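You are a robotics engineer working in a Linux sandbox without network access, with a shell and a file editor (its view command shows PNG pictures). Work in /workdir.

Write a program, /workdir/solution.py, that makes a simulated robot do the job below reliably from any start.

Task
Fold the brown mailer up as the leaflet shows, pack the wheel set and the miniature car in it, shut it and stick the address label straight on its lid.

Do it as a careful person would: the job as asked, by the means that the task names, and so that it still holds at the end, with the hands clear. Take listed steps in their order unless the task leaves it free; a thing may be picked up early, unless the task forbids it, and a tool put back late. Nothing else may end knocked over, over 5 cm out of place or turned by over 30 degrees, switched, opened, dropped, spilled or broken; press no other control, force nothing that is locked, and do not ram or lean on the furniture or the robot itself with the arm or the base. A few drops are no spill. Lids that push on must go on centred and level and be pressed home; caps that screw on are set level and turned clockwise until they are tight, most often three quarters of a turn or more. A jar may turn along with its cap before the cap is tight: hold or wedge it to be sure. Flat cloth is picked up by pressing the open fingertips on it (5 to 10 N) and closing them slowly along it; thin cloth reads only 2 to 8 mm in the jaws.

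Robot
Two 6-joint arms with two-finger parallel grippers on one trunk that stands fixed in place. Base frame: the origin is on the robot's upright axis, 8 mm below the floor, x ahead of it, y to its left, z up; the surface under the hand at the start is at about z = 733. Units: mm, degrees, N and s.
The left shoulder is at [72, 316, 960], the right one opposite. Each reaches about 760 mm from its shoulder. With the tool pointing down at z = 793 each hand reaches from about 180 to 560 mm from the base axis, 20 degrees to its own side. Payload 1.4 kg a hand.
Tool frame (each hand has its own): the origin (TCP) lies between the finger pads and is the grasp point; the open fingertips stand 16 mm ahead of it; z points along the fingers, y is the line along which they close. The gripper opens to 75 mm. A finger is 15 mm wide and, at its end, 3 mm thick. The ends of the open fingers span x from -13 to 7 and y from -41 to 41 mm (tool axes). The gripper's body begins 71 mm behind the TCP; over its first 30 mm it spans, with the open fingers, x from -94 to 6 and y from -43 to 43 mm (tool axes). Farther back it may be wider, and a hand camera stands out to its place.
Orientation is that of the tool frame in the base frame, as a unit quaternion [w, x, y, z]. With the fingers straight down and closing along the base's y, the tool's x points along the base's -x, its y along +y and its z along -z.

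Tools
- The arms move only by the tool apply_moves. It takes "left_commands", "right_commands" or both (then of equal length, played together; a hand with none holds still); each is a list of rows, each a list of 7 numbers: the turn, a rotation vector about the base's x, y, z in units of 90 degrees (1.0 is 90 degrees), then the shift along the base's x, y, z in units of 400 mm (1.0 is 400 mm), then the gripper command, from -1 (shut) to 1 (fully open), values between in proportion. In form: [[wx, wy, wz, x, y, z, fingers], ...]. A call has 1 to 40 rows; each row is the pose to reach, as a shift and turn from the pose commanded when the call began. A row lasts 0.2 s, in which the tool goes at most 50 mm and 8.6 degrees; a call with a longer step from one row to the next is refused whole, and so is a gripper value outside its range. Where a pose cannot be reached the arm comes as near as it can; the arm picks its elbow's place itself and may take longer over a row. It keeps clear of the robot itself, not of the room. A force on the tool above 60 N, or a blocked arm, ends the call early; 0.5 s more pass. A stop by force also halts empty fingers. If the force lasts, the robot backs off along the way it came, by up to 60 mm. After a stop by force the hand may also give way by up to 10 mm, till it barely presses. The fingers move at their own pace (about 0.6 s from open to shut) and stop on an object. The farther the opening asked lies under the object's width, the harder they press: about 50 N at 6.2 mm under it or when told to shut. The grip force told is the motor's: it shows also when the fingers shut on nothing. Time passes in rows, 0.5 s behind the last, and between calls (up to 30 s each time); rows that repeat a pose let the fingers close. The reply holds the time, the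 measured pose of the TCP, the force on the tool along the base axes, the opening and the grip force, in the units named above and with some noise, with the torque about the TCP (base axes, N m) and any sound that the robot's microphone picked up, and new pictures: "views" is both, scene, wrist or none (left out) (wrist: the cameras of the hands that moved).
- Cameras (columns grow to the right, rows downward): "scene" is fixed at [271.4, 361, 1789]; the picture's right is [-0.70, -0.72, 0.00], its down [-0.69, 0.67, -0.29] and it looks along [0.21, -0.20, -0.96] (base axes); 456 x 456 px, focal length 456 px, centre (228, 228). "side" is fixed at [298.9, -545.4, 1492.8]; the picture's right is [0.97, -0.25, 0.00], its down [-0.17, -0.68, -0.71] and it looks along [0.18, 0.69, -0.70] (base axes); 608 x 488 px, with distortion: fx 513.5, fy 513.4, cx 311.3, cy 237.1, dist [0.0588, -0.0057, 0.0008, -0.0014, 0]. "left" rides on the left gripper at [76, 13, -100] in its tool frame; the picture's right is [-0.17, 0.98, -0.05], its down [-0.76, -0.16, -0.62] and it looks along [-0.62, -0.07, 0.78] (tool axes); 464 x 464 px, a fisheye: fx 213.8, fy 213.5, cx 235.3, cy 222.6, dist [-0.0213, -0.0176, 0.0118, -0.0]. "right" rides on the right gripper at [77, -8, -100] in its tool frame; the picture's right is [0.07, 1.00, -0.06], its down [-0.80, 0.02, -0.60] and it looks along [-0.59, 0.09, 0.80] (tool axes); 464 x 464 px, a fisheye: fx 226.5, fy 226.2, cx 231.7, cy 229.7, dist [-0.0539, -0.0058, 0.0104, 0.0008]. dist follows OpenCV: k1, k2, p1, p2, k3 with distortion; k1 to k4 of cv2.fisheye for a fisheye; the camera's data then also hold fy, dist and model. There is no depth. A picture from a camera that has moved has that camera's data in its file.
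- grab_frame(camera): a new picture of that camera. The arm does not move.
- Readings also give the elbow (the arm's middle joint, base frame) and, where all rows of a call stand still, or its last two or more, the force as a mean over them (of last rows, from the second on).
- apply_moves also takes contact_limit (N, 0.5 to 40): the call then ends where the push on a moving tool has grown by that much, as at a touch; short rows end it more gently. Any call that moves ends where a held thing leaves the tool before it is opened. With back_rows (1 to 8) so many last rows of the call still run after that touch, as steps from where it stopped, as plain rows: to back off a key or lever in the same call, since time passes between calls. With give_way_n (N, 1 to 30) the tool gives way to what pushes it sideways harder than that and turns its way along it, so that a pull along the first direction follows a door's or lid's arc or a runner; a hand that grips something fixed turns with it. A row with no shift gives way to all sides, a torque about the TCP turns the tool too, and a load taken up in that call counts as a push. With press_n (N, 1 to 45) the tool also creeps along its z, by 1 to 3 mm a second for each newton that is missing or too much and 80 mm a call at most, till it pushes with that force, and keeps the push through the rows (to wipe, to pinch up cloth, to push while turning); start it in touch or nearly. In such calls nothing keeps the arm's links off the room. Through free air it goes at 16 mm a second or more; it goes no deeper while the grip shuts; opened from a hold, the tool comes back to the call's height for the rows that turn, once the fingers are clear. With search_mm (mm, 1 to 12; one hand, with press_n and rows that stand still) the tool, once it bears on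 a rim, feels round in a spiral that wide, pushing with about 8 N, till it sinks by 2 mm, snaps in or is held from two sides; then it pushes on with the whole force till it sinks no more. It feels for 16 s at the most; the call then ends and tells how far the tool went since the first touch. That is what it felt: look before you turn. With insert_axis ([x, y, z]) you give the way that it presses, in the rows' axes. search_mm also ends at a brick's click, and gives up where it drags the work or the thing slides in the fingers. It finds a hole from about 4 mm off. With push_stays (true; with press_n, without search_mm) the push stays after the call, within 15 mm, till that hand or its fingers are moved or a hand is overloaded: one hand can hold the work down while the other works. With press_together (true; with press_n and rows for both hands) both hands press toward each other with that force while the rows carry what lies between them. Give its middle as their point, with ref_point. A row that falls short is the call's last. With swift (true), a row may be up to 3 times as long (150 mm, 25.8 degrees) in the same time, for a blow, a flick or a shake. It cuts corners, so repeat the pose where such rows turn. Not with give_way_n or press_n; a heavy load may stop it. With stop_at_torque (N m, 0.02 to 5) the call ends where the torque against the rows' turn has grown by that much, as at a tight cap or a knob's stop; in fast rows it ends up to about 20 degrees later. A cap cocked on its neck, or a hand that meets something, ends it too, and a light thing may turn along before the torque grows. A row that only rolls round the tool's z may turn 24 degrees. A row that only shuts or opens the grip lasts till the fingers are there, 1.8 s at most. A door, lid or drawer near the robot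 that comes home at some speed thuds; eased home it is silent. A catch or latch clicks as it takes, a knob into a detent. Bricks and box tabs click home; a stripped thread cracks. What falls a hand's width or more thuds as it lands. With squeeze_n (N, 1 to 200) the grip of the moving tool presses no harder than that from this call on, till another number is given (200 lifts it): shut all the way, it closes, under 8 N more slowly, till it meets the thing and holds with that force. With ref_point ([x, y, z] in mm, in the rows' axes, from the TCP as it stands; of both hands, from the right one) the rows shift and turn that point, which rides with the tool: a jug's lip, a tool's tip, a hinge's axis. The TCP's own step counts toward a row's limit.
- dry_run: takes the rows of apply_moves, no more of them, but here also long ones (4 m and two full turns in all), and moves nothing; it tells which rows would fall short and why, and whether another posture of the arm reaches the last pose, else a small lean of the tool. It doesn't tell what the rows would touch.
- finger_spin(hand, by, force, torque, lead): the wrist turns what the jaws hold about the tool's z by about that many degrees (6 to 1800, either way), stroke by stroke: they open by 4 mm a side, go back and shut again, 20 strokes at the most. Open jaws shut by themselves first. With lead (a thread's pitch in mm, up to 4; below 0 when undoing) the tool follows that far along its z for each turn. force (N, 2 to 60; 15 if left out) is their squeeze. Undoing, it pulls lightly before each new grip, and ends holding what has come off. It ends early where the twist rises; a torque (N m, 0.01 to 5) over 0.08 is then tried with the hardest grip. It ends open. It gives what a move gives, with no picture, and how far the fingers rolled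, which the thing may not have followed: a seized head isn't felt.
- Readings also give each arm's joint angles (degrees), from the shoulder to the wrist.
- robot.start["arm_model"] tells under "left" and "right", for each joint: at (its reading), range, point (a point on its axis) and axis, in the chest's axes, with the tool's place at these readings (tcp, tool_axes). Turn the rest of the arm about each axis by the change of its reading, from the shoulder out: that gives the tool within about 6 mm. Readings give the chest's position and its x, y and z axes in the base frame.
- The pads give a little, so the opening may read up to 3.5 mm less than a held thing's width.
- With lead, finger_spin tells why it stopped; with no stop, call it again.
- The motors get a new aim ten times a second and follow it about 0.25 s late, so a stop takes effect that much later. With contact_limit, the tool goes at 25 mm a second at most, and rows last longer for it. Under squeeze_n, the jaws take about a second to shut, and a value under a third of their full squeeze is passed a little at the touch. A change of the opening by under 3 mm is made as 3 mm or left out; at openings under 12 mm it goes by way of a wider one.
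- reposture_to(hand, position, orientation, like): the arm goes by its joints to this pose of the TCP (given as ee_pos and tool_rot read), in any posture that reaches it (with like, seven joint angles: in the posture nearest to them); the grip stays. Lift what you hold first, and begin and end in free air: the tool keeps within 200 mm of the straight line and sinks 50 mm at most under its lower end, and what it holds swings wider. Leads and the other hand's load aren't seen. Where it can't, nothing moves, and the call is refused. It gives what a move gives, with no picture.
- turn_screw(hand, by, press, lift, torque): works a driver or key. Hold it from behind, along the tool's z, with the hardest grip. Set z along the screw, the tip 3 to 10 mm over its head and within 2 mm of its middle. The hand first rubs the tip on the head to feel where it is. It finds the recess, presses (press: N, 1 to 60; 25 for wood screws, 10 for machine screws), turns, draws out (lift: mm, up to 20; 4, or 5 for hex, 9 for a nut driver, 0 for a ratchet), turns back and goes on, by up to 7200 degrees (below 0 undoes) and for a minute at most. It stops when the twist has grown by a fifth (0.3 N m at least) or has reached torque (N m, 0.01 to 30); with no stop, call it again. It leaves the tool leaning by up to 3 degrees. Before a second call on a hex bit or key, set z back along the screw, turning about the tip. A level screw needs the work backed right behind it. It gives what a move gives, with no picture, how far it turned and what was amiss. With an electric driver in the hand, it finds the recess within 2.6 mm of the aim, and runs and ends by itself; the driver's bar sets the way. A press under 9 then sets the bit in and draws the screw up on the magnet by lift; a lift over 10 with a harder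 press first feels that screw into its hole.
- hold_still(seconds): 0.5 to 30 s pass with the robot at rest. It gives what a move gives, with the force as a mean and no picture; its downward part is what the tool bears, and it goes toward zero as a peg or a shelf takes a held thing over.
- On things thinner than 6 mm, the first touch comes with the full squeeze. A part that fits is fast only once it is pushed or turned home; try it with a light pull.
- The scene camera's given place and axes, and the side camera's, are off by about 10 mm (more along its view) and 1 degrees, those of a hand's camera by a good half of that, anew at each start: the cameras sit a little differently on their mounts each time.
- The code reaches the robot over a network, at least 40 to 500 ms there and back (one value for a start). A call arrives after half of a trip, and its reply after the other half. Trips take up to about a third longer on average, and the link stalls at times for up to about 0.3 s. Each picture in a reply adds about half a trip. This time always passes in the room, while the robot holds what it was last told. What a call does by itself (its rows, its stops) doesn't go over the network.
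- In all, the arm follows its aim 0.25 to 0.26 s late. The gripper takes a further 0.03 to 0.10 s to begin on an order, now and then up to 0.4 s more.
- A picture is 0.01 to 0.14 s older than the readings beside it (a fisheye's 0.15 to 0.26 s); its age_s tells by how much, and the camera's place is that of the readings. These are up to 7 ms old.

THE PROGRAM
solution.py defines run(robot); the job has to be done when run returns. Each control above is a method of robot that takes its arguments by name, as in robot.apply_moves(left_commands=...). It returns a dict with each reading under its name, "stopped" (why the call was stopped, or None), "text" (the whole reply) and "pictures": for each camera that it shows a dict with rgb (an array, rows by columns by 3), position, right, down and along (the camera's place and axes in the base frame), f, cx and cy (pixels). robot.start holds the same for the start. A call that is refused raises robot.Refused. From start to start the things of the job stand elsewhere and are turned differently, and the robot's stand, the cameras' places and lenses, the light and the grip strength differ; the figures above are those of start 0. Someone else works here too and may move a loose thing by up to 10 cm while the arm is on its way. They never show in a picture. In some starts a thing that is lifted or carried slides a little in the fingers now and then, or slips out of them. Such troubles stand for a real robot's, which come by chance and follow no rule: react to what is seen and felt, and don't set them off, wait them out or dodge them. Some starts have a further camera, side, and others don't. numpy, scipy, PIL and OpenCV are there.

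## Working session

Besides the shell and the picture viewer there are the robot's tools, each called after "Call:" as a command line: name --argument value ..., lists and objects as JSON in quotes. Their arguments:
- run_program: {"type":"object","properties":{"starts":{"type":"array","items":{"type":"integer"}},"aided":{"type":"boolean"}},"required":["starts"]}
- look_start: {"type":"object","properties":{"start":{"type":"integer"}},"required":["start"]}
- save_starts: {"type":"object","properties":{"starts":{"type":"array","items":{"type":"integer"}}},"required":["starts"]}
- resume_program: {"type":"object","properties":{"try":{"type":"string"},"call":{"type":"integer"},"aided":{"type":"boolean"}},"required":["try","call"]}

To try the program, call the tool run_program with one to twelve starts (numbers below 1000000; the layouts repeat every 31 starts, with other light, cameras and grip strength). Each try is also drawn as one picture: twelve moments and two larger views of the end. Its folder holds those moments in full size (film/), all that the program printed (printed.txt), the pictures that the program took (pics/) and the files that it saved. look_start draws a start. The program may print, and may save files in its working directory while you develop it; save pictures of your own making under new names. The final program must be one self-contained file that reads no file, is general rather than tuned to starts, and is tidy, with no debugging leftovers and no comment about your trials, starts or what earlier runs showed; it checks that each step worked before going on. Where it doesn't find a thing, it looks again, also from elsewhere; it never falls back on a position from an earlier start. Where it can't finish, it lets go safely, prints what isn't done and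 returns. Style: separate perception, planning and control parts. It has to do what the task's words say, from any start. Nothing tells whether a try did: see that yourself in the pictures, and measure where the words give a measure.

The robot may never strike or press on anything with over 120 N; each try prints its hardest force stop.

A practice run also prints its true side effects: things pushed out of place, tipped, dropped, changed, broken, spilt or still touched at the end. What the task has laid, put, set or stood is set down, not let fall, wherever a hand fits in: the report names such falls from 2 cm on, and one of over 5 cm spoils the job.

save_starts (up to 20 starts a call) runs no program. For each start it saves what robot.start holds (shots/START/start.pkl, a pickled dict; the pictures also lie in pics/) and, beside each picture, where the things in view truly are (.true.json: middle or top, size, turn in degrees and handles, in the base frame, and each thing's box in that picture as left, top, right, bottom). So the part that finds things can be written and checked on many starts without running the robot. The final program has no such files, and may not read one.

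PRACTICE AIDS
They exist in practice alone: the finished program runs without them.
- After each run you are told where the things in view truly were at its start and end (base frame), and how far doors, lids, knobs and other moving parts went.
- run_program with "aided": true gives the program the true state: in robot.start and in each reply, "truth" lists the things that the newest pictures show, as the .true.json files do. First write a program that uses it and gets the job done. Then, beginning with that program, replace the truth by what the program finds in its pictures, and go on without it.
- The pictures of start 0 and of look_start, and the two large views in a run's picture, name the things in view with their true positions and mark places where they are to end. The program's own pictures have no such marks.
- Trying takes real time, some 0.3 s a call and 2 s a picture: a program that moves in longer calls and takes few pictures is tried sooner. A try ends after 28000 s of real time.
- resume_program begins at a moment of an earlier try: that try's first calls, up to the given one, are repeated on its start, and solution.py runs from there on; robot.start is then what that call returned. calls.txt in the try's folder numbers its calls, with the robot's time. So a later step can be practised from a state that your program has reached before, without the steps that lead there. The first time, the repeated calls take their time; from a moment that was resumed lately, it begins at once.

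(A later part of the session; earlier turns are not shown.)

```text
truly, parts that move: brown mailer left inner wall turns from 90 (shut) to 0 (open) degrees: 0 at the start, -0.1 to 135.2 on the way, 90.9 at the end; brown mailer left wall top turns from 90 (shut) to 0 (open) degrees: 0 at the start, 0 to 91.2 on the way, 88.5 at the end; brown mailer left back ear turns from 90 (shut) to 0 (open) degrees: 0 at the start, -60.6 to 165.3 on the way, 89.5 at the end; brown mailer left outer wall turns from 90 (shut) to 0 (open) degrees: -0 at the start, -0.1 to 90.7 on the way, 89.6 at the end; brown mailer right outer wall turns from 90 (shut) to 0 (open) degrees: -0 at the start, -0.1 to 90.6 on the way, 89.6 at the end; brown mailer right front ear turns from 90 (shut) to 0 (open) degrees: -0 at the start, -74.4 to 172 on the way, 89.8 at the end; brown mailer right wall top turns from 90 (shut) to 0 (open) degrees: 0 at the start, 0 to 91.1 on the way, 89.8 at the end; brown mailer left lid wing turns from 90 (shut) to 0 (open) degrees: 0 at the start, -7.3 to 161.2 on the way, 93.6 at the end
Backing off: the hand came down on something

start 303: the program ran to its end; ended at 1408 s after 524 calls; force stops 0; side effects: none; picture: runs/127_start303/film.png
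truly, at the start (base frame, mm): brown mailer middle [381.0, 20.0, 735.0], turned 162.0 degrees; wheel set middle [526.0, 185.0, 743.0], turned 81.0 degrees; brown mailer inside top [380.0, 16.0, 737.0], turned 162.0 degrees; miniature car middle [409.0, 296.0, 743.0], turned 40.0 degrees; address label middle [385.0, -403.0, 809.0], turned -96.0 degrees; brown mailer back wall middle [354.0, -61.0, 735.0], turned to -0.0 degrees (shut 90.0, open 0.0); brown mailer lid middle [328.0, -140.0, 735.0], turned to -0.0 degrees (shut 90.0, open 0.0); brown mailer right lid wing middle [233.0, -108.0, 735.0], turned to 0.0 degrees (shut 90.0, open 0.0); brown mailer right back ear middle [252.0, -25.0, 735.0], turned to 0.0 degrees (shut 90.0, open 0.0); brown mailer tuck flap middle [303.0, -215.0, 735.0], turned to -0.0 degrees (shut 90.0, open 0.0); brown mailer left lid wing middle [423.0, -171.0, 735.0], turned to 0.0 degrees (shut 90.0, open 0.0); brown mailer left back ear middle [458.0, -93.0, 735.0], turned to 0.0 degrees (shut 90.0, open 0.0); brown mailer right outer wall middle [267.0, 58.0, 735.0], turned to -0.0 degrees (shut 90.0, open 0.0); brown mailer right wall top middle [234.0, 69.0, 735.0], turned to -0.0 degrees (shut 90.0, open 0.0); brown mailer left outer wall middle [495.0, -18.0, 735.0], turned to -0.0 degrees (shut 90.0, open 0.0); brown mailer front wall middle [408.0, 101.0, 735.0], turned to 0.0 degrees (shut 90.0, open 0.0)
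truly, at the end (base frame, mm): brown mailer middle [406.0, 93.0, 735.0], turned -86.0 degrees; wheel set middle [401.0, 71.0, 746.0], turned -176.0 degrees; brown mailer inside top [410.0, 94.0, 737.0], turned -86.0 degrees; miniature car middle [401.0, 129.0, 746.0], turned 4.0 degrees; address label middle [409.0, 94.0, 798.0], turned -86.0 degrees; lemon jelly jar middle [209.0, -701.0, 766.0], turned -67.0 degrees; label feeder middle [427.0, -407.0, 771.0], turned -96.0 degrees; grape jelly jar middle [298.0, -713.0, 766.0], turned -118.0 degrees; peach jelly jar middle [344.0, -701.0, 766.0], turned -44.0 degrees; cherry jelly jar middle [197.0, -785.0, 766.0], turned -101.0 degrees; mint jelly jar middle [286.0, -797.0, 766.0], turned -50.0 degrees; jelly jar lid middle [384.0, -746.0, 740.0], turned -98.0 degrees; brown mailer left wall top middle [400.0, 178.0, 798.0], turned to 89.6 degrees (shut 90.0, open 0.0); crate cover middle [123.0, 855.0, 813.0], its own corners [[-171.0, 588.0, 814.0], [324.0, 527.0, 813.0], [416.0, 1120.0, 813.0], [-79.0, 1181.0, 813.0]], 100% lying open; brown mailer left front ear middle [370.0, 176.0, 766.0], turned to 89.5 degrees (shut 90.0, open 0.0); brown mailer left outer wall middle [400.0, 182.0, 767.0], turned to 89.6 degrees (shut 90.0, open 0.0)
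truly, parts that move: brown mailer back wall turns from 90 (shut) to 0 (open) degrees: -0 at the start, -0 to 152.1 on the way, 91.1 at the end; brown mailer lid turns from 90 (shut) to 0 (open) degrees: -0 at the start, -16.2 to 91.5 on the way, 91.5 at the end; brown mailer right lid wing turns from 90 (shut) to 0 (open) degrees: 0 at the start, 0 to 154.3 on the way, 90.1 at the end; brown mailer right back ear turns from 90 (shut) to 0 (open) degrees: 0 at the start, -48.3 to 167.6 on the way, 89.7 at the end; brown mailer tuck flap turns from 90 (shut) to 0 (open) degrees: -0 at the start, -56.1 to 112.9 on the way, 88.1 at the end; brown mailer left lid wing turns from 90 (shut) to 0 (open) degrees: 0 at the start, -5.5 to 156.3 on the way, 91 at the end; brown mailer left back ear turns from 90 (shut) to 0 (open) degrees: 0 at the start, -48.3 to 165.7 on the way, 89.5 at the end; brown mailer right outer wall turns from 90 (shut) to 0 (open) degrees: -0 at the start, -0.1 to 90.6 on the way, 89.6 at the end

start 304: the program ran to its end; ended at 1565 s after 591 calls; force stops 0; side effects: none; picture: runs/127_start304/film.png
truly, at the start (base frame, mm): brown mailer middle [425.0, -39.0, 719.0], turned -116.0 degrees; wheel set middle [595.0, 215.0, 727.0], turned -139.0 degrees; brown mailer inside top [428.0, -41.0, 721.0], turned -116.0 degrees; miniature car middle [470.0, 261.0, 728.0], turned -164.0 degrees; address label middle [330.0, -469.0, 793.0], turned -96.0 degrees; brown mailer left front ear middle [397.0, 95.0, 719.0], turned to -0.0 degrees (shut 90.0, open 0.0); brown mailer front wall middle [349.0, -2.0, 719.0], turned to 0.0 degrees (shut 90.0, open 0.0); brown mailer right front ear middle [302.0, -100.0,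 719.0], turned to -0.0 degrees (shut 90.0, open 0.0); brown mailer right wall top middle [356.0, -178.0, 719.0], turned to 0.0 degrees (shut 90.0, open 0.0); brown mailer right outer wall middle [372.0, -147.0, 719.0], turned to -0.0 degrees (shut 90.0, open 0.0); brown mailer right inner wall middle [341.0, -209.0, 719.0], turned to 0.0 degrees (shut 90.0, open 0.0); brown mailer left outer wall middle [477.0, 68.0, 719.0], turned to -0.0 degrees (shut 90.0, open 0.0); brown mailer left wall top middle [493.0, 99.0, 719.0], turned to 0.0 degrees (shut 90.0, open 0.0); brown mailer left inner wall middle [508.0, 130.0, 719.0], turned to 0.0 degrees (shut 90.0, open 0.0); brown mailer right back ear middle [452.0, -174.0, 719.0], turned to 0.0 degrees (shut 90.0, open 0.0); brown mailer left back ear middle [547.0, 21.0, 719.0], turned to 0.0 degrees (shut 90.0, open 0.0)
truly, at the end (base frame, mm): brown mailer middle [407.0, 90.0, 719.0], turned -92.0 degrees; wheel set middle [403.0, 70.0, 730.0], turned 177.0 degrees; brown mailer inside top [411.0, 90.0, 721.0], turned -92.0 degrees; miniature car middle [400.0, 128.0, 731.0], turned 178.0 degrees; address label middle [330.0, -469.0, 793.0], turned -96.0 degrees; label feeder middle [373.0, -474.0, 755.0], turned -96.0 degrees; crate cover middle [126.0, 800.0, 796.0], its own corners [[-142.0, 507.0, 798.0], [357.0, 492.0, 797.0], [393.0, 1091.0, 797.0], [-106.0, 1106.0, 797.0]], 100% lying open; lemon jelly jar middle [357.0, -741.0, 750.0], turned -62.0 degrees; grape jelly jar middle [447.0, -745.0, 750.0], turned -113.0 degrees; cherry jelly jar middle [353.0, -826.0, 750.0], turned -96.0 degrees; brown mailer left wall top middle [410.0, 176.0, 782.0], turned to 89.9 degrees (shut 90.0, open 0.0); brown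 mailer left lid wing middle [406.0, 166.0, 792.0], turned to 93.9 degrees (shut 90.0, open 0.0); brown mailer left front ear middle [381.0, 177.0, 749.0], turned to 89.5 degrees (shut 90.0, open 0.0); brown mailer left outer wall middle [411.0, 179.0, 751.0], turned to 89.6 degrees (shut 90.0, open 0.0); peach jelly jar middle [540.0, -689.0, 750.0], turned -79.0 degrees; brown mailer left inner wall middle [410.0, 172.0, 751.0], turned to 89.5 degrees (shut 90.0, open 0.0)
truly, parts that move: brown mailer left front ear turns from 90 (shut) to 0 (open) degrees: -0 at the start, -73.9 to 172 on the way, 89.5 at the end; brown mailer front wall turns from 90 (shut) to 0 (open) degrees: 0 at the start, 0 to 159.8 on the way, 91 at the end; brown mailer right front ear turns from 90 (shut) to 0 (open) degrees: -0 at the start, -73.9 to 172 on the way, 90 at the end; brown mailer right wall top turns from 90 (shut) to 0 (open) degrees: 0 at the start, 0 to 92.1 on the way, 91 at the end; brown mailer right outer wall turns from 90 (shut) to 0 (open) degrees: -0 at the start, -0.1 to 90.6 on the way, 89.6 at the end; brown mailer right inner wall turns from 90 (shut) to 0 (open) degrees: 0 at the start, -0.1 to 108.8 on the way, 88.3 at the end; brown mailer left outer wall turns from 90 (shut) to 0 (open) degrees: -0 at the start, -0.1 to 90.7 on the way, 89.6 at the end; brown mailer left wall top turns from 90 (shut) to 0 (open) degrees: 0 at the start, 0 to 95.2 on the way, 89.9 at the end
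Stopped: the lid does not stay shut. Not done: shutting the lid, sticking the label on, smoothing the label down straight.

start 305: the program ran to its end; ended at 1667 s after 627 calls; force stops 0; side effects: none; picture: runs/127_start305/film.png
truly, at the start (base frame, mm): brown mailer middle [497.0, 304.0, 719.0], turned 127.0 degrees; wheel set middle [420.0, 551.0, 726.0], turned 60.0 degrees; brown mailer inside top [493.0, 301.0, 720.0], turned 127.0 degrees; miniature car middle [322.0, 513.0, 727.0], turned -117.0 degrees; address label middle [648.0, -175.0, 793.0], turned -115.0 degrees; brown mailer right inner wall middle [383.0, 455.0, 719.0], turned to 0.0 degrees (shut 90.0, open 0.0); brown mailer right wall top middle [403.0, 427.0, 719.0], turned to 0.0 degrees (shut 90.0, open 0.0); brown mailer right outer wall middle [424.0, 400.0, 719.0], turned to -0.0 degrees (shut 90.0, open 0.0); brown mailer right back ear middle [365.0, 340.0, 719.0], turned to 0.0 degrees (shut 90.0, open 0.0); brown mailer tuck flap middle [298.0, 155.0, 719.0], turned to -0.0 degrees (shut 90.0, open 0.0); brown mailer left lid wing middle [422.0, 122.0, 719.0], turned to 0.0 degrees (shut 90.0, open 0.0); brown mailer right lid wing middle [302.0, 282.0, 719.0], turned to 0.0 degrees (shut 90.0, open 0.0); brown mailer right front ear middle [498.0, 441.0, 719.0], turned to -0.0 degrees (shut 90.0, open 0.0); brown mailer lid middle [362.0, 202.0, 719.0], turned to -0.0 degrees (shut 90.0, open 0.0); brown mailer back wall middle [428.0, 252.0, 719.0], turned to -0.0 degrees (shut 90.0, open 0.0); brown mailer left back ear middle [495.0, 167.0, 719.0], turned to 0.0 degrees (shut 90.0, open 0.0)
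truly, at the end (base frame, mm): brown mailer middle [445.0, 95.0, 719.0], turned -93.0 degrees; wheel set middle [440.0, 77.0, 729.0], turned -2.0 degrees; brown mailer inside top [449.0, 95.0, 720.0], turned -93.0 degrees; miniature car middle [437.0, 136.0, 730.0], turned -178.0 degrees; address label middle [648.0, -175.0, 793.0], turned -115.0 degrees; lemon jelly jar middle [591.0, -501.0, 749.0], turned -46.0 degrees; brown mailer left lid wing middle [446.0, 172.0, 791.0], turned to 89.8 degrees (shut 90.0, open 0.0); brown mailer left wall top middle [450.0, 180.0, 782.0], turned to 89.0 degrees (shut 90.0, open 0.0); brown mailer left front ear middle [420.0, 181.0, 749.0], turned to 89.5 degrees (shut 90.0, open 0.0); cherry jelly jar middle [610.0, -584.0, 749.0], turned -80.0 degrees; brown mailer left outer wall middle [450.0, 183.0, 751.0], turned to 89.6 degrees (shut 90.0, open 0.0); brown mailer left inner wall middle [450.0, 176.0, 751.0], turned to 90.3 degrees (shut 90.0, open 0.0)
truly, parts that move: brown mailer right inner wall turns from 90 (shut) to 0 (open) degrees: 0 at the start, 0 to 109.6 on the way, 85.2 at the end; brown mailer right wall top turns from 90 (shut) to 0 (open) degrees: 0 at the start, 0 to 98.2 on the way, 94.2 at the end; brown mailer right outer wall turns from 90 (shut) to 0 (open) degrees: -0 at the start, -0.1 to 90.6 on the way, 89.6 at the end; brown mailer right back ear turns from 90 (shut) to 0 (open) degrees: 0 at the start, -51 to 169.3 on the way, 89.9 at the end; brown mailer tuck flap turns from 90 (shut) to 0 (open) degrees: -0 at the start, -56.7 to 110.7 on the way, 52.6 at the end; brown mailer left lid wing turns from 90 (shut) to 0 (open) degrees: 0 at the start, -5.9 to 155.3 on the way, 89.8 at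 the end; brown mailer right lid wing turns from 90 (shut) to 0 (open) degrees: 0 at the start, 0 to 158.7 on the way, 92.1 at the end; brown mailer right front ear turns from 90 (shut) to 0 (open) degrees: -0 at the start, -74.5 to 172 on the way, 89.9 at the end
Stopped: the lid does not stay shut. Not done: shutting the lid, sticking the label on, smoothing the label down straight.

start 306: the program ran to its end; ended at 1401 s after 559 calls; force stops 0; side effects: none; picture: runs/127_start306/film.png
truly, at the start (base frame, mm): brown mailer middle [339.0, 9.0, 732.0], turned -112.0 degrees; wheel set middle [541.0, 217.0, 739.0], turned 63.0 degrees; brown mailer inside top [343.0, 8.0, 733.0], turned -112.0 degrees; miniature car middle [354.0, 259.0, 741.0], turned 146.0 degrees; address label middle [435.0, -402.0, 806.0], turned -131.0 degrees; brown mailer right outer wall middle [294.0, -102.0, 732.0], turned to -0.0 degrees (shut 90.0, open 0.0); brown mailer right wall top middle [281.0, -134.0, 732.0], turned to 0.0 degrees (shut 90.0, open 0.0); brown mailer left front ear middle [302.0, 141.0, 732.0], turned to -0.0 degrees (shut 90.0, open 0.0); brown mailer right inner wall middle [268.0, -166.0, 732.0], turned to 0.0 degrees (shut 90.0, open 0.0); brown mailer right back ear middle [376.0, -122.0, 732.0], turned to 0.0 degrees (shut 90.0, open 0.0); brown mailer left outer wall middle [384.0, 121.0, 732.0], turned to -0.0 degrees (shut 90.0, open 0.0); brown mailer left wall top middle [397.0, 153.0, 732.0], turned to 0.0 degrees (shut 90.0, open 0.0); brown mailer right front ear middle [221.0, -60.0, 732.0], turned to -0.0 degrees (shut 90.0, open 0.0); brown mailer left inner wall middle [410.0, 185.0, 732.0], turned to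 0.0 degrees (shut 90.0, open 0.0); brown mailer front wall middle [260.0, 41.0, 732.0], turned to 0.0 degrees (shut 90.0, open 0.0); brown mailer back wall middle [418.0, -22.0, 732.0], turned to -0.0 degrees (shut 90.0, open 0.0)
truly, at the end (base frame, mm): brown mailer middle [405.0, 95.0, 732.0], turned -90.0 degrees; wheel set middle [404.0, 73.0, 742.0], turned 1.0 degrees; brown mailer inside top [409.0, 95.0, 733.0], turned -90.0 degrees; miniature car middle [399.0, 132.0, 744.0], turned 179.0 degrees; address label middle [404.0, 97.0, 794.0], turned -89.0 degrees; lemon jelly jar middle [232.0, -687.0, 762.0], turned -65.0 degrees; grape jelly jar middle [322.0, -697.0, 762.0], turned -116.0 degrees; peach jelly jar middle [377.0, -670.0, 762.0], turned -137.0 degrees; label feeder middle [468.0, -430.0, 768.0], turned -131.0 degrees; cherry jelly jar middle [223.0, -772.0, 762.0], turned -99.0 degrees; mint jelly jar middle [313.0, -782.0, 762.0], turned -48.0 degrees; jelly jar lid middle [409.0, -727.0, 736.0], turned -96.0 degrees; brown mailer left wall top middle [405.0, 181.0, 795.0], turned to 89.4 degrees (shut 90.0, open 0.0); brown mailer left front ear middle [375.0, 181.0, 762.0], turned to 89.5 degrees (shut 90.0, open 0.0); brown mailer left outer wall middle [405.0, 184.0, 764.0], turned to 89.6 degrees (shut 90.0, open 0.0); jelly jar lid middle [401.0, -801.0, 736.0], turned -96.0 degrees
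truly, parts that move: brown mailer right outer wall turns from 90 (shut) to 0 (open) degrees: -0 at the start, -0.1 to 90.6 on the way, 89.6 at the end; brown mailer right wall top turns from 90 (shut) to 0 (open) degrees: 0 at the start, 0 to 92.1 on the way, 90.9 at the end; brown mailer left front ear turns from 90 (shut) to 0 (open) degrees: -0 at the start, -74.1 to 172 on the way, 89.5 at the end; brown mailer right inner wall turns from 90 (shut) to 0 (open) degrees: 0 at the start, 0 to 134.8 on the way, 88.4 at the end; brown mailer right back ear turns from 90 (shut) to 0 (open) degrees: 0 at the start, -50.1 to 170.3 on the way, 90 at the end; brown mailer left outer wall turns from 90 (shut) to 0 (open) degrees: -0 at the start, -0.1 to 90.6 on the way, 89.6 at the end; brown mailer left wall top turns from 90 (shut) to 0 (open) degrees: 0 at the start, 0 to 92 on the way, 89.4 at the end; brown mailer right front ear turns from 90 (shut) to 0 (open) degrees: -0 at the start, -74.1 to 172 on the way, 90 at the end

start 307: the program ran to its end; ended at 1533 s after 623 calls; force stops 0; side effects: none; picture: runs/127_start307/film.png
truly, at the start (base frame, mm): brown mailer middle [483.0, 93.0, 720.0], turned -168.0 degrees; wheel set middle [367.0, 301.0, 727.0], turned 179.0 degrees; brown mailer inside top [484.0, 89.0, 721.0], turned -168.0 degrees; miniature car middle [494.0, 321.0, 729.0], turned 42.0 degrees; address label middle [555.0, -312.0, 793.0], turned -89.0 degrees; brown mailer right front ear middle [359.0, 152.0, 720.0], turned to -0.0 degrees (shut 90.0, open 0.0); brown mailer right inner wall middle [298.0, 54.0, 720.0], turned to -0.0 degrees (shut 90.0, open 0.0); brown mailer right back ear middle [394.0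, -11.0, 720.0], turned to 0.0 degrees (shut 90.0, open 0.0); brown mailer right wall top middle [332.0, 61.0, 720.0], turned to -0.0 degrees (shut 90.0, open 0.0); brown mailer front wall middle [465.0, 176.0, 720.0], turned to 0.0 degrees (shut 90.0, open 0.0); brown mailer right outer wall middle [366.0, 68.0, 720.0], turned to -0.0 degrees (shut 90.0, open 0.0); brown mailer right lid wing middle [420.0, -93.0, 720.0], turned to 0.0 degrees (shut 90.0, open 0.0); brown mailer back wall middle [501.0, 10.0, 720.0], turned to -0.0 degrees (shut 90.0, open 0.0); brown mailer left front ear middle [572.0, 197.0, 720.0], turned to -0.0 degrees (shut 90.0, open 0.0); brown mailer lid middle [518.0, -72.0, 720.0], turned to -0.0 degrees (shut 90.0, open 0.0); brown mailer tuck flap middle [535.0, -150.0, 720.0], turned to -0.0 degrees (shut 90.0, open 0.0)
truly, at the end (base frame, mm): brown mailer middle [411.0, 93.0, 720.0], turned -90.0 degrees; brown mailer inside top [415.0, 93.0, 721.0], turned -90.0 degrees; miniature car middle [407.0, 129.0, 732.0], turned -2.0 degrees; address label middle [409.0, 91.0, 782.0], turned -90.0 degrees; lemon jelly jar middle [505.0, -528.0, 750.0], turned -38.0 degrees; grape jelly jar middle [582.0, -502.0, 750.0], turned -115.0 degrees; cherry jelly jar middle [537.0, -664.0, 750.0], turned -83.0 degrees; brown mailer left wall top middle [410.0, 178.0, 783.0], turned to 89.6 degrees (shut 90.0, open 0.0); brown mailer left front ear middle [380.0, 178.0, 750.0], turned to 89.5 degrees (shut 90.0, open 0.0); brown mailer left outer wall middle [410.0, 182.0, 751.0], turned to 89.6 degrees (shut 90.0, open 0.0); brown mailer left inner wall middle [410.0, 175.0, 752.0], turned to 89.8 degrees (shut 90.0, open 0.0); brown mailer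 left lid wing middle [411.0, 169.0, 757.0], turned to 93.8 degrees (shut 90.0, open 0.0)
truly, parts that move: brown mailer right front ear turns from 90 (shut) to 0 (open) degrees: -0 at the start, -70.8 to 172 on the way, 89.5 at the end; brown mailer right inner wall turns from 90 (shut) to 0 (open) degrees: -0 at the start, -0 to 109.7 on the way, 88.3 at the end; brown mailer right back ear turns from 90 (shut) to 0 (open) degrees: 0 at the start, -61.4 to 169.1 on the way, 89.5 at the end; brown mailer right wall top turns from 90 (shut) to 0 (open) degrees: -0 at the start, -0 to 98.1 on the way, 91 at the end; brown mailer front wall turns from 90 (shut) to 0 (open) degrees: 0 at the start, 0 to 158.8 on the way, 89.2 at the end; brown mailer right outer wall turns from 90 (shut) to 0 (open) degrees: -0 at the start, -0.1 to 90.5 on the way, 89.6 at the end; brown mailer right lid wing turns from 90 (shut) to 0 (open) degrees: 0 at the start, 0 to 160.4 on the way, 93.3 at the end; brown mailer back wall turns from 90 (shut) to 0 (open) degrees: -0 at the start, -0 to 155.9 on the way, 91.1 at the end
Backing off: right hand out of reach, approached as far as the arm can: row 1 (row 1: the arm would meet the other arm; short by 7.0

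start 308: the program ran to its end; ended at 1469 s after 626 calls; force stops 0; side effects: none; picture: runs/127_start308/film.png
truly, at the start (base frame, mm): brown mailer middle [428.0, 20.0, 720.0], turned 118.0 degrees; wheel set middle [550.0, 220.0, 727.0], turned -86.0 degrees; brown mailer inside top [424.0, 18.0, 722.0], turned 118.0 degrees; miniature car middle [306.0, 269.0, 729.0], turned 83.0 degrees; address label middle [289.0, -434.0, 794.0], turned -103.0 degrees; brown mailer lid middle [279.0, -59.0, 720.0], turned to -0.0 degrees (shut 90.0, open 0.0); brown mailer right wall top middle [355.0, 157.0, 720.0], turned to 0.0 degrees (shut 90.0, open 0.0); brown mailer right inner wall middle [339.0, 187.0, 720.0], turned to 0.0 degrees (shut 90.0, open 0.0); brown mailer tuck flap middle [209.0, -96.0, 720.0], turned to -0.0 degrees (shut 90.0, open 0.0); brown mailer right outer wall middle [371.0, 126.0, 720.0], turned to -0.0 degrees (shut 90.0, open 0.0); brown mailer right back ear middle [303.0, 77.0, 720.0], turned to 0.0 degrees (shut 90.0, open 0.0); brown mailer left lid wing middle [326.0, -147.0, 720.0], turned to 0.0 degrees (shut 90.0, open 0.0); brown mailer back wall middle [353.0, -20.0, 720.0], turned to -0.0 degrees (shut 90.0, open 0.0); brown mailer right lid wing middle [232.0, 29.0, 720.0], turned to 0.0 degrees (shut 90.0, open 0.0); brown mailer right front ear middle [450.0, 155.0, 720.0], turned to -0.0 degrees (shut 90.0, open 0.0); brown mailer left back ear middle [405.0, -115.0, 720.0], turned to 0.0 degrees (shut 90.0, open 0.0)
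truly, at the end (base frame, mm): brown mailer middle [419.0, 84.0, 720.0], turned -91.0 degrees; wheel set middle [420.0, 62.0, 730.0], turned -2.0 degrees; brown mailer inside top [423.0, 83.0, 722.0], turned -91.0 degrees; miniature car middle [419.0, 120.0, 732.0], turned -1.0 degrees; address label middle [418.0, 82.0, 782.0], turned -91.0 degrees; label feeder middle [311.0, -452.0, 756.0], turned -104.0 degrees; lemon jelly jar middle [289.0, -751.0, 751.0], turned -61.0 degrees; grape jelly jar middle [379.0, -755.0, 751.0], turned -112.0 degrees; peach jelly jar middle [472.0, -699.0, 751.0], turned -78.0 degrees; crate cover middle [52.0, 789.0, 797.0], its own corners [[-215.0, 495.0, 799.0], [284.0, 482.0, 797.0], [318.0, 1081.0, 797.0], [-181.0, 1094.0, 798.0]], 100% lying open; cherry jelly jar middle [286.0, -836.0, 751.0], turned -95.0 degrees; brown mailer left wall top middle [421.0, 169.0, 783.0], turned to 89.1 degrees (shut 90.0, open 0.0); brown mailer left front ear middle [391.0, 169.0, 751.0], turned to 89.5 degrees (shut 90.0, open 0.0); brown mailer left outer wall middle [422.0, 172.0, 752.0], turned to 89.6 degrees (shut 90.0, open 0.0); mint jelly jar middle [376.0, -840.0, 751.0], turned -44.0 degrees; brown mailer left inner wall middle [421.0, 165.0, 752.0], turned to 90.2 degrees (shut 90.0, open 0.0)
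truly, parts that move: brown mailer lid turns from 90 (shut) to 0 (open) degrees: -0 at the start, -30.6 to 91.5 on the way, 91.4 at the end; brown mailer right wall top turns from 90 (shut) to 0 (open) degrees: 0 at the start, 0 to 90.9 on the way, 89.4 at the end; brown mailer right inner wall turns from 90 (shut) to 0 (open) degrees: 0 at the start, -0.3 to 135.6 on the way, 89.9 at the end; brown mailer tuck flap turns from 90 (shut) to 0 (open) degrees: -0 at the start, -57.7 to 116.7 on the way, 88.2 at the end; brown mailer right outer wall turns from 90 (shut) to 0 (open) degrees: -0 at the start, -0.1 to 90.5 on the way, 89.6 at the end; brown mailer right back ear turns from 90 (shut) to 0 (open) degrees: 0 at the start, -37.8 to 165 on the way, 89.9 at the end; brown mailer left lid wing turns from 90 (shut) to 0 (open) degrees: 0 at the start, -6 to 162.4 on the way, 94.1 at the end; brown mailer back wall turns from 90 (shut) to 0 (open) degrees: -0 at the start, -0 to 149.4 on the way, 91.2 at the end
Backing off: the hand came down on something
Backing off: the hand came down on something
Backing off: the hand came down on something
Backing off: the right hand did not get to its place

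start 309: the program ran to its end; ended at 1418 s after 527 calls; force stops 0; side effects: none; picture: runs/127_start309/film.png
truly, at the start (base frame, mm): brown mailer middle [456.0, -43.0, 724.0], turned 44.0 degrees; wheel set middle [486.0, 219.0, 731.0], turned -127.0 degrees; brown mailer inside top [453.0, -40.0, 725.0], turned 44.0 degrees; miniature car middle [733.0, 166.0, 733.0], turned -135.0 degrees; address label middle [346.0, -408.0, 797.0], turned -92.0 degrees; brown mailer left wall top middle [344.0, -150.0, 724.0], turned to 0.0 degrees (shut 90.0, open 0.0); brown mailer left outer wall middle [369.0, -126.0, 724.0], turned to -0.0 degrees (shut 90.0, open 0.0); brown mailer left inner wall middle [319.0, -173.0, 724.0], turned to 0.0 degrees (shut 90.0, open 0.0); brown mailer left front ear middle [435.0, -178.0, 724.0], turned to -0.0 degrees (shut 90.0, open 0.0); brown mailer left back ear middle [319.0, -57.0, 724.0], turned to 0.0 degrees (shut 90.0, open 0.0); brown mailer front wall middle [514.0, -104.0, 724.0], turned to 0.0 degrees (shut 90.0, open 0.0); brown mailer back wall middle [397.0, 19.0, 724.0], turned to -0.0 degrees (shut 90.0, open 0.0); brown mailer left lid wing middle [267.0, 10.0, 724.0], turned to 0.0 degrees (shut 90.0, open 0.0); label feeder middle [389.0, -409.0, 760.0], turned -92.0 degrees; brown mailer lid middle [339.0, 79.0, 724.0], turned to -0.0 degrees (shut 90.0, open 0.0); brown mailer right front ear middle [592.0, -29.0, 724.0], turned to -0.0 degrees (shut 90.0, open 0.0)
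truly, at the end (base frame, mm): brown mailer middle [409.0, 82.0, 724.0], turned -91.0 degrees; wheel set middle [405.0, 61.0, 734.0], turned 179.0 degrees; brown mailer inside top [413.0, 82.0, 725.0], turned -91.0 degrees; miniature car middle [407.0, 119.0, 736.0], turned 178.0 degrees; address label middle [408.0, 79.0, 786.0], turned -91.0 degrees; label feeder middle [389.0, -409.0, 760.0], turned -92.0 degrees; lemon jelly jar middle [226.0, -717.0, 754.0], turned -71.0 degrees; peach jelly jar middle [386.0, -657.0, 754.0], turned -119.0 degrees; grape jelly jar middle [314.0, -736.0, 754.0], turned -122.0 degrees; cherry jelly jar middle [208.0, -800.0, 754.0], turned -105.0 degrees; crate cover middle [262.0, 841.0, 801.0], its own corners [[-52.0, 599.0, 803.0], [437.0, 498.0, 801.0], [576.0, 1082.0, 801.0], [86.0, 1182.0, 801.0]], 100% lying open; mint jelly jar middle [296.0, -819.0, 754.0], turned -54.0 degrees; jelly jar lid middle [398.0, -775.0, 728.0], turned -102.0 degrees; brown mailer left wall top middle [410.0, 168.0, 787.0], turned to 88.4 degrees (shut 90.0, open 0.0); brown mailer left front ear middle [380.0, 168.0, 754.0], turned to 89.5 degrees (shut 90.0, open 0.0); brown mailer left outer wall middle [410.0, 171.0, 755.0], turned to 89.6 degrees (shut 90.0, open 0.0)
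truly, parts that move: brown mailer left wall top turns from 90 (shut) to 0 (open) degrees: 0 at the start, 0 to 90.6 on the way, 88.4 at the end; brown mailer left outer wall turns from 90 (shut) to 0 (open) degrees: -0 at the start, -0.1 to 90.6 on the way, 89.6 at the end; brown mailer left inner wall turns from 90 (shut) to 0 (open) degrees: 0 at the start, 0 to 133.6 on the way, 90.9 at the end; brown mailer left front ear turns from 90 (shut) to 0 (open) degrees: -0 at the start, -74.2 to 172 on the way, 89.5 at the end; brown mailer left back ear turns from 90 (shut) to 0 (open) degrees: 0 at the start, -61.5 to 166.2 on the way, 89.5 at the end; brown mailer front wall turns from 90 (shut) to 0 (open) degrees: 0 at the start, 0 to 159.8 on the way, 89.3 at the end; brown mailer back wall turns from 90 (shut) to 0 (open) degrees: -0 at the start, -0 to 155.9 on the way, 91.1 at the end; brown mailer left lid wing turns from 90 (shut) to 0 (open) degrees: 0 at the start, -7.6 to 161.4 on the way, 94.1 at the end
```

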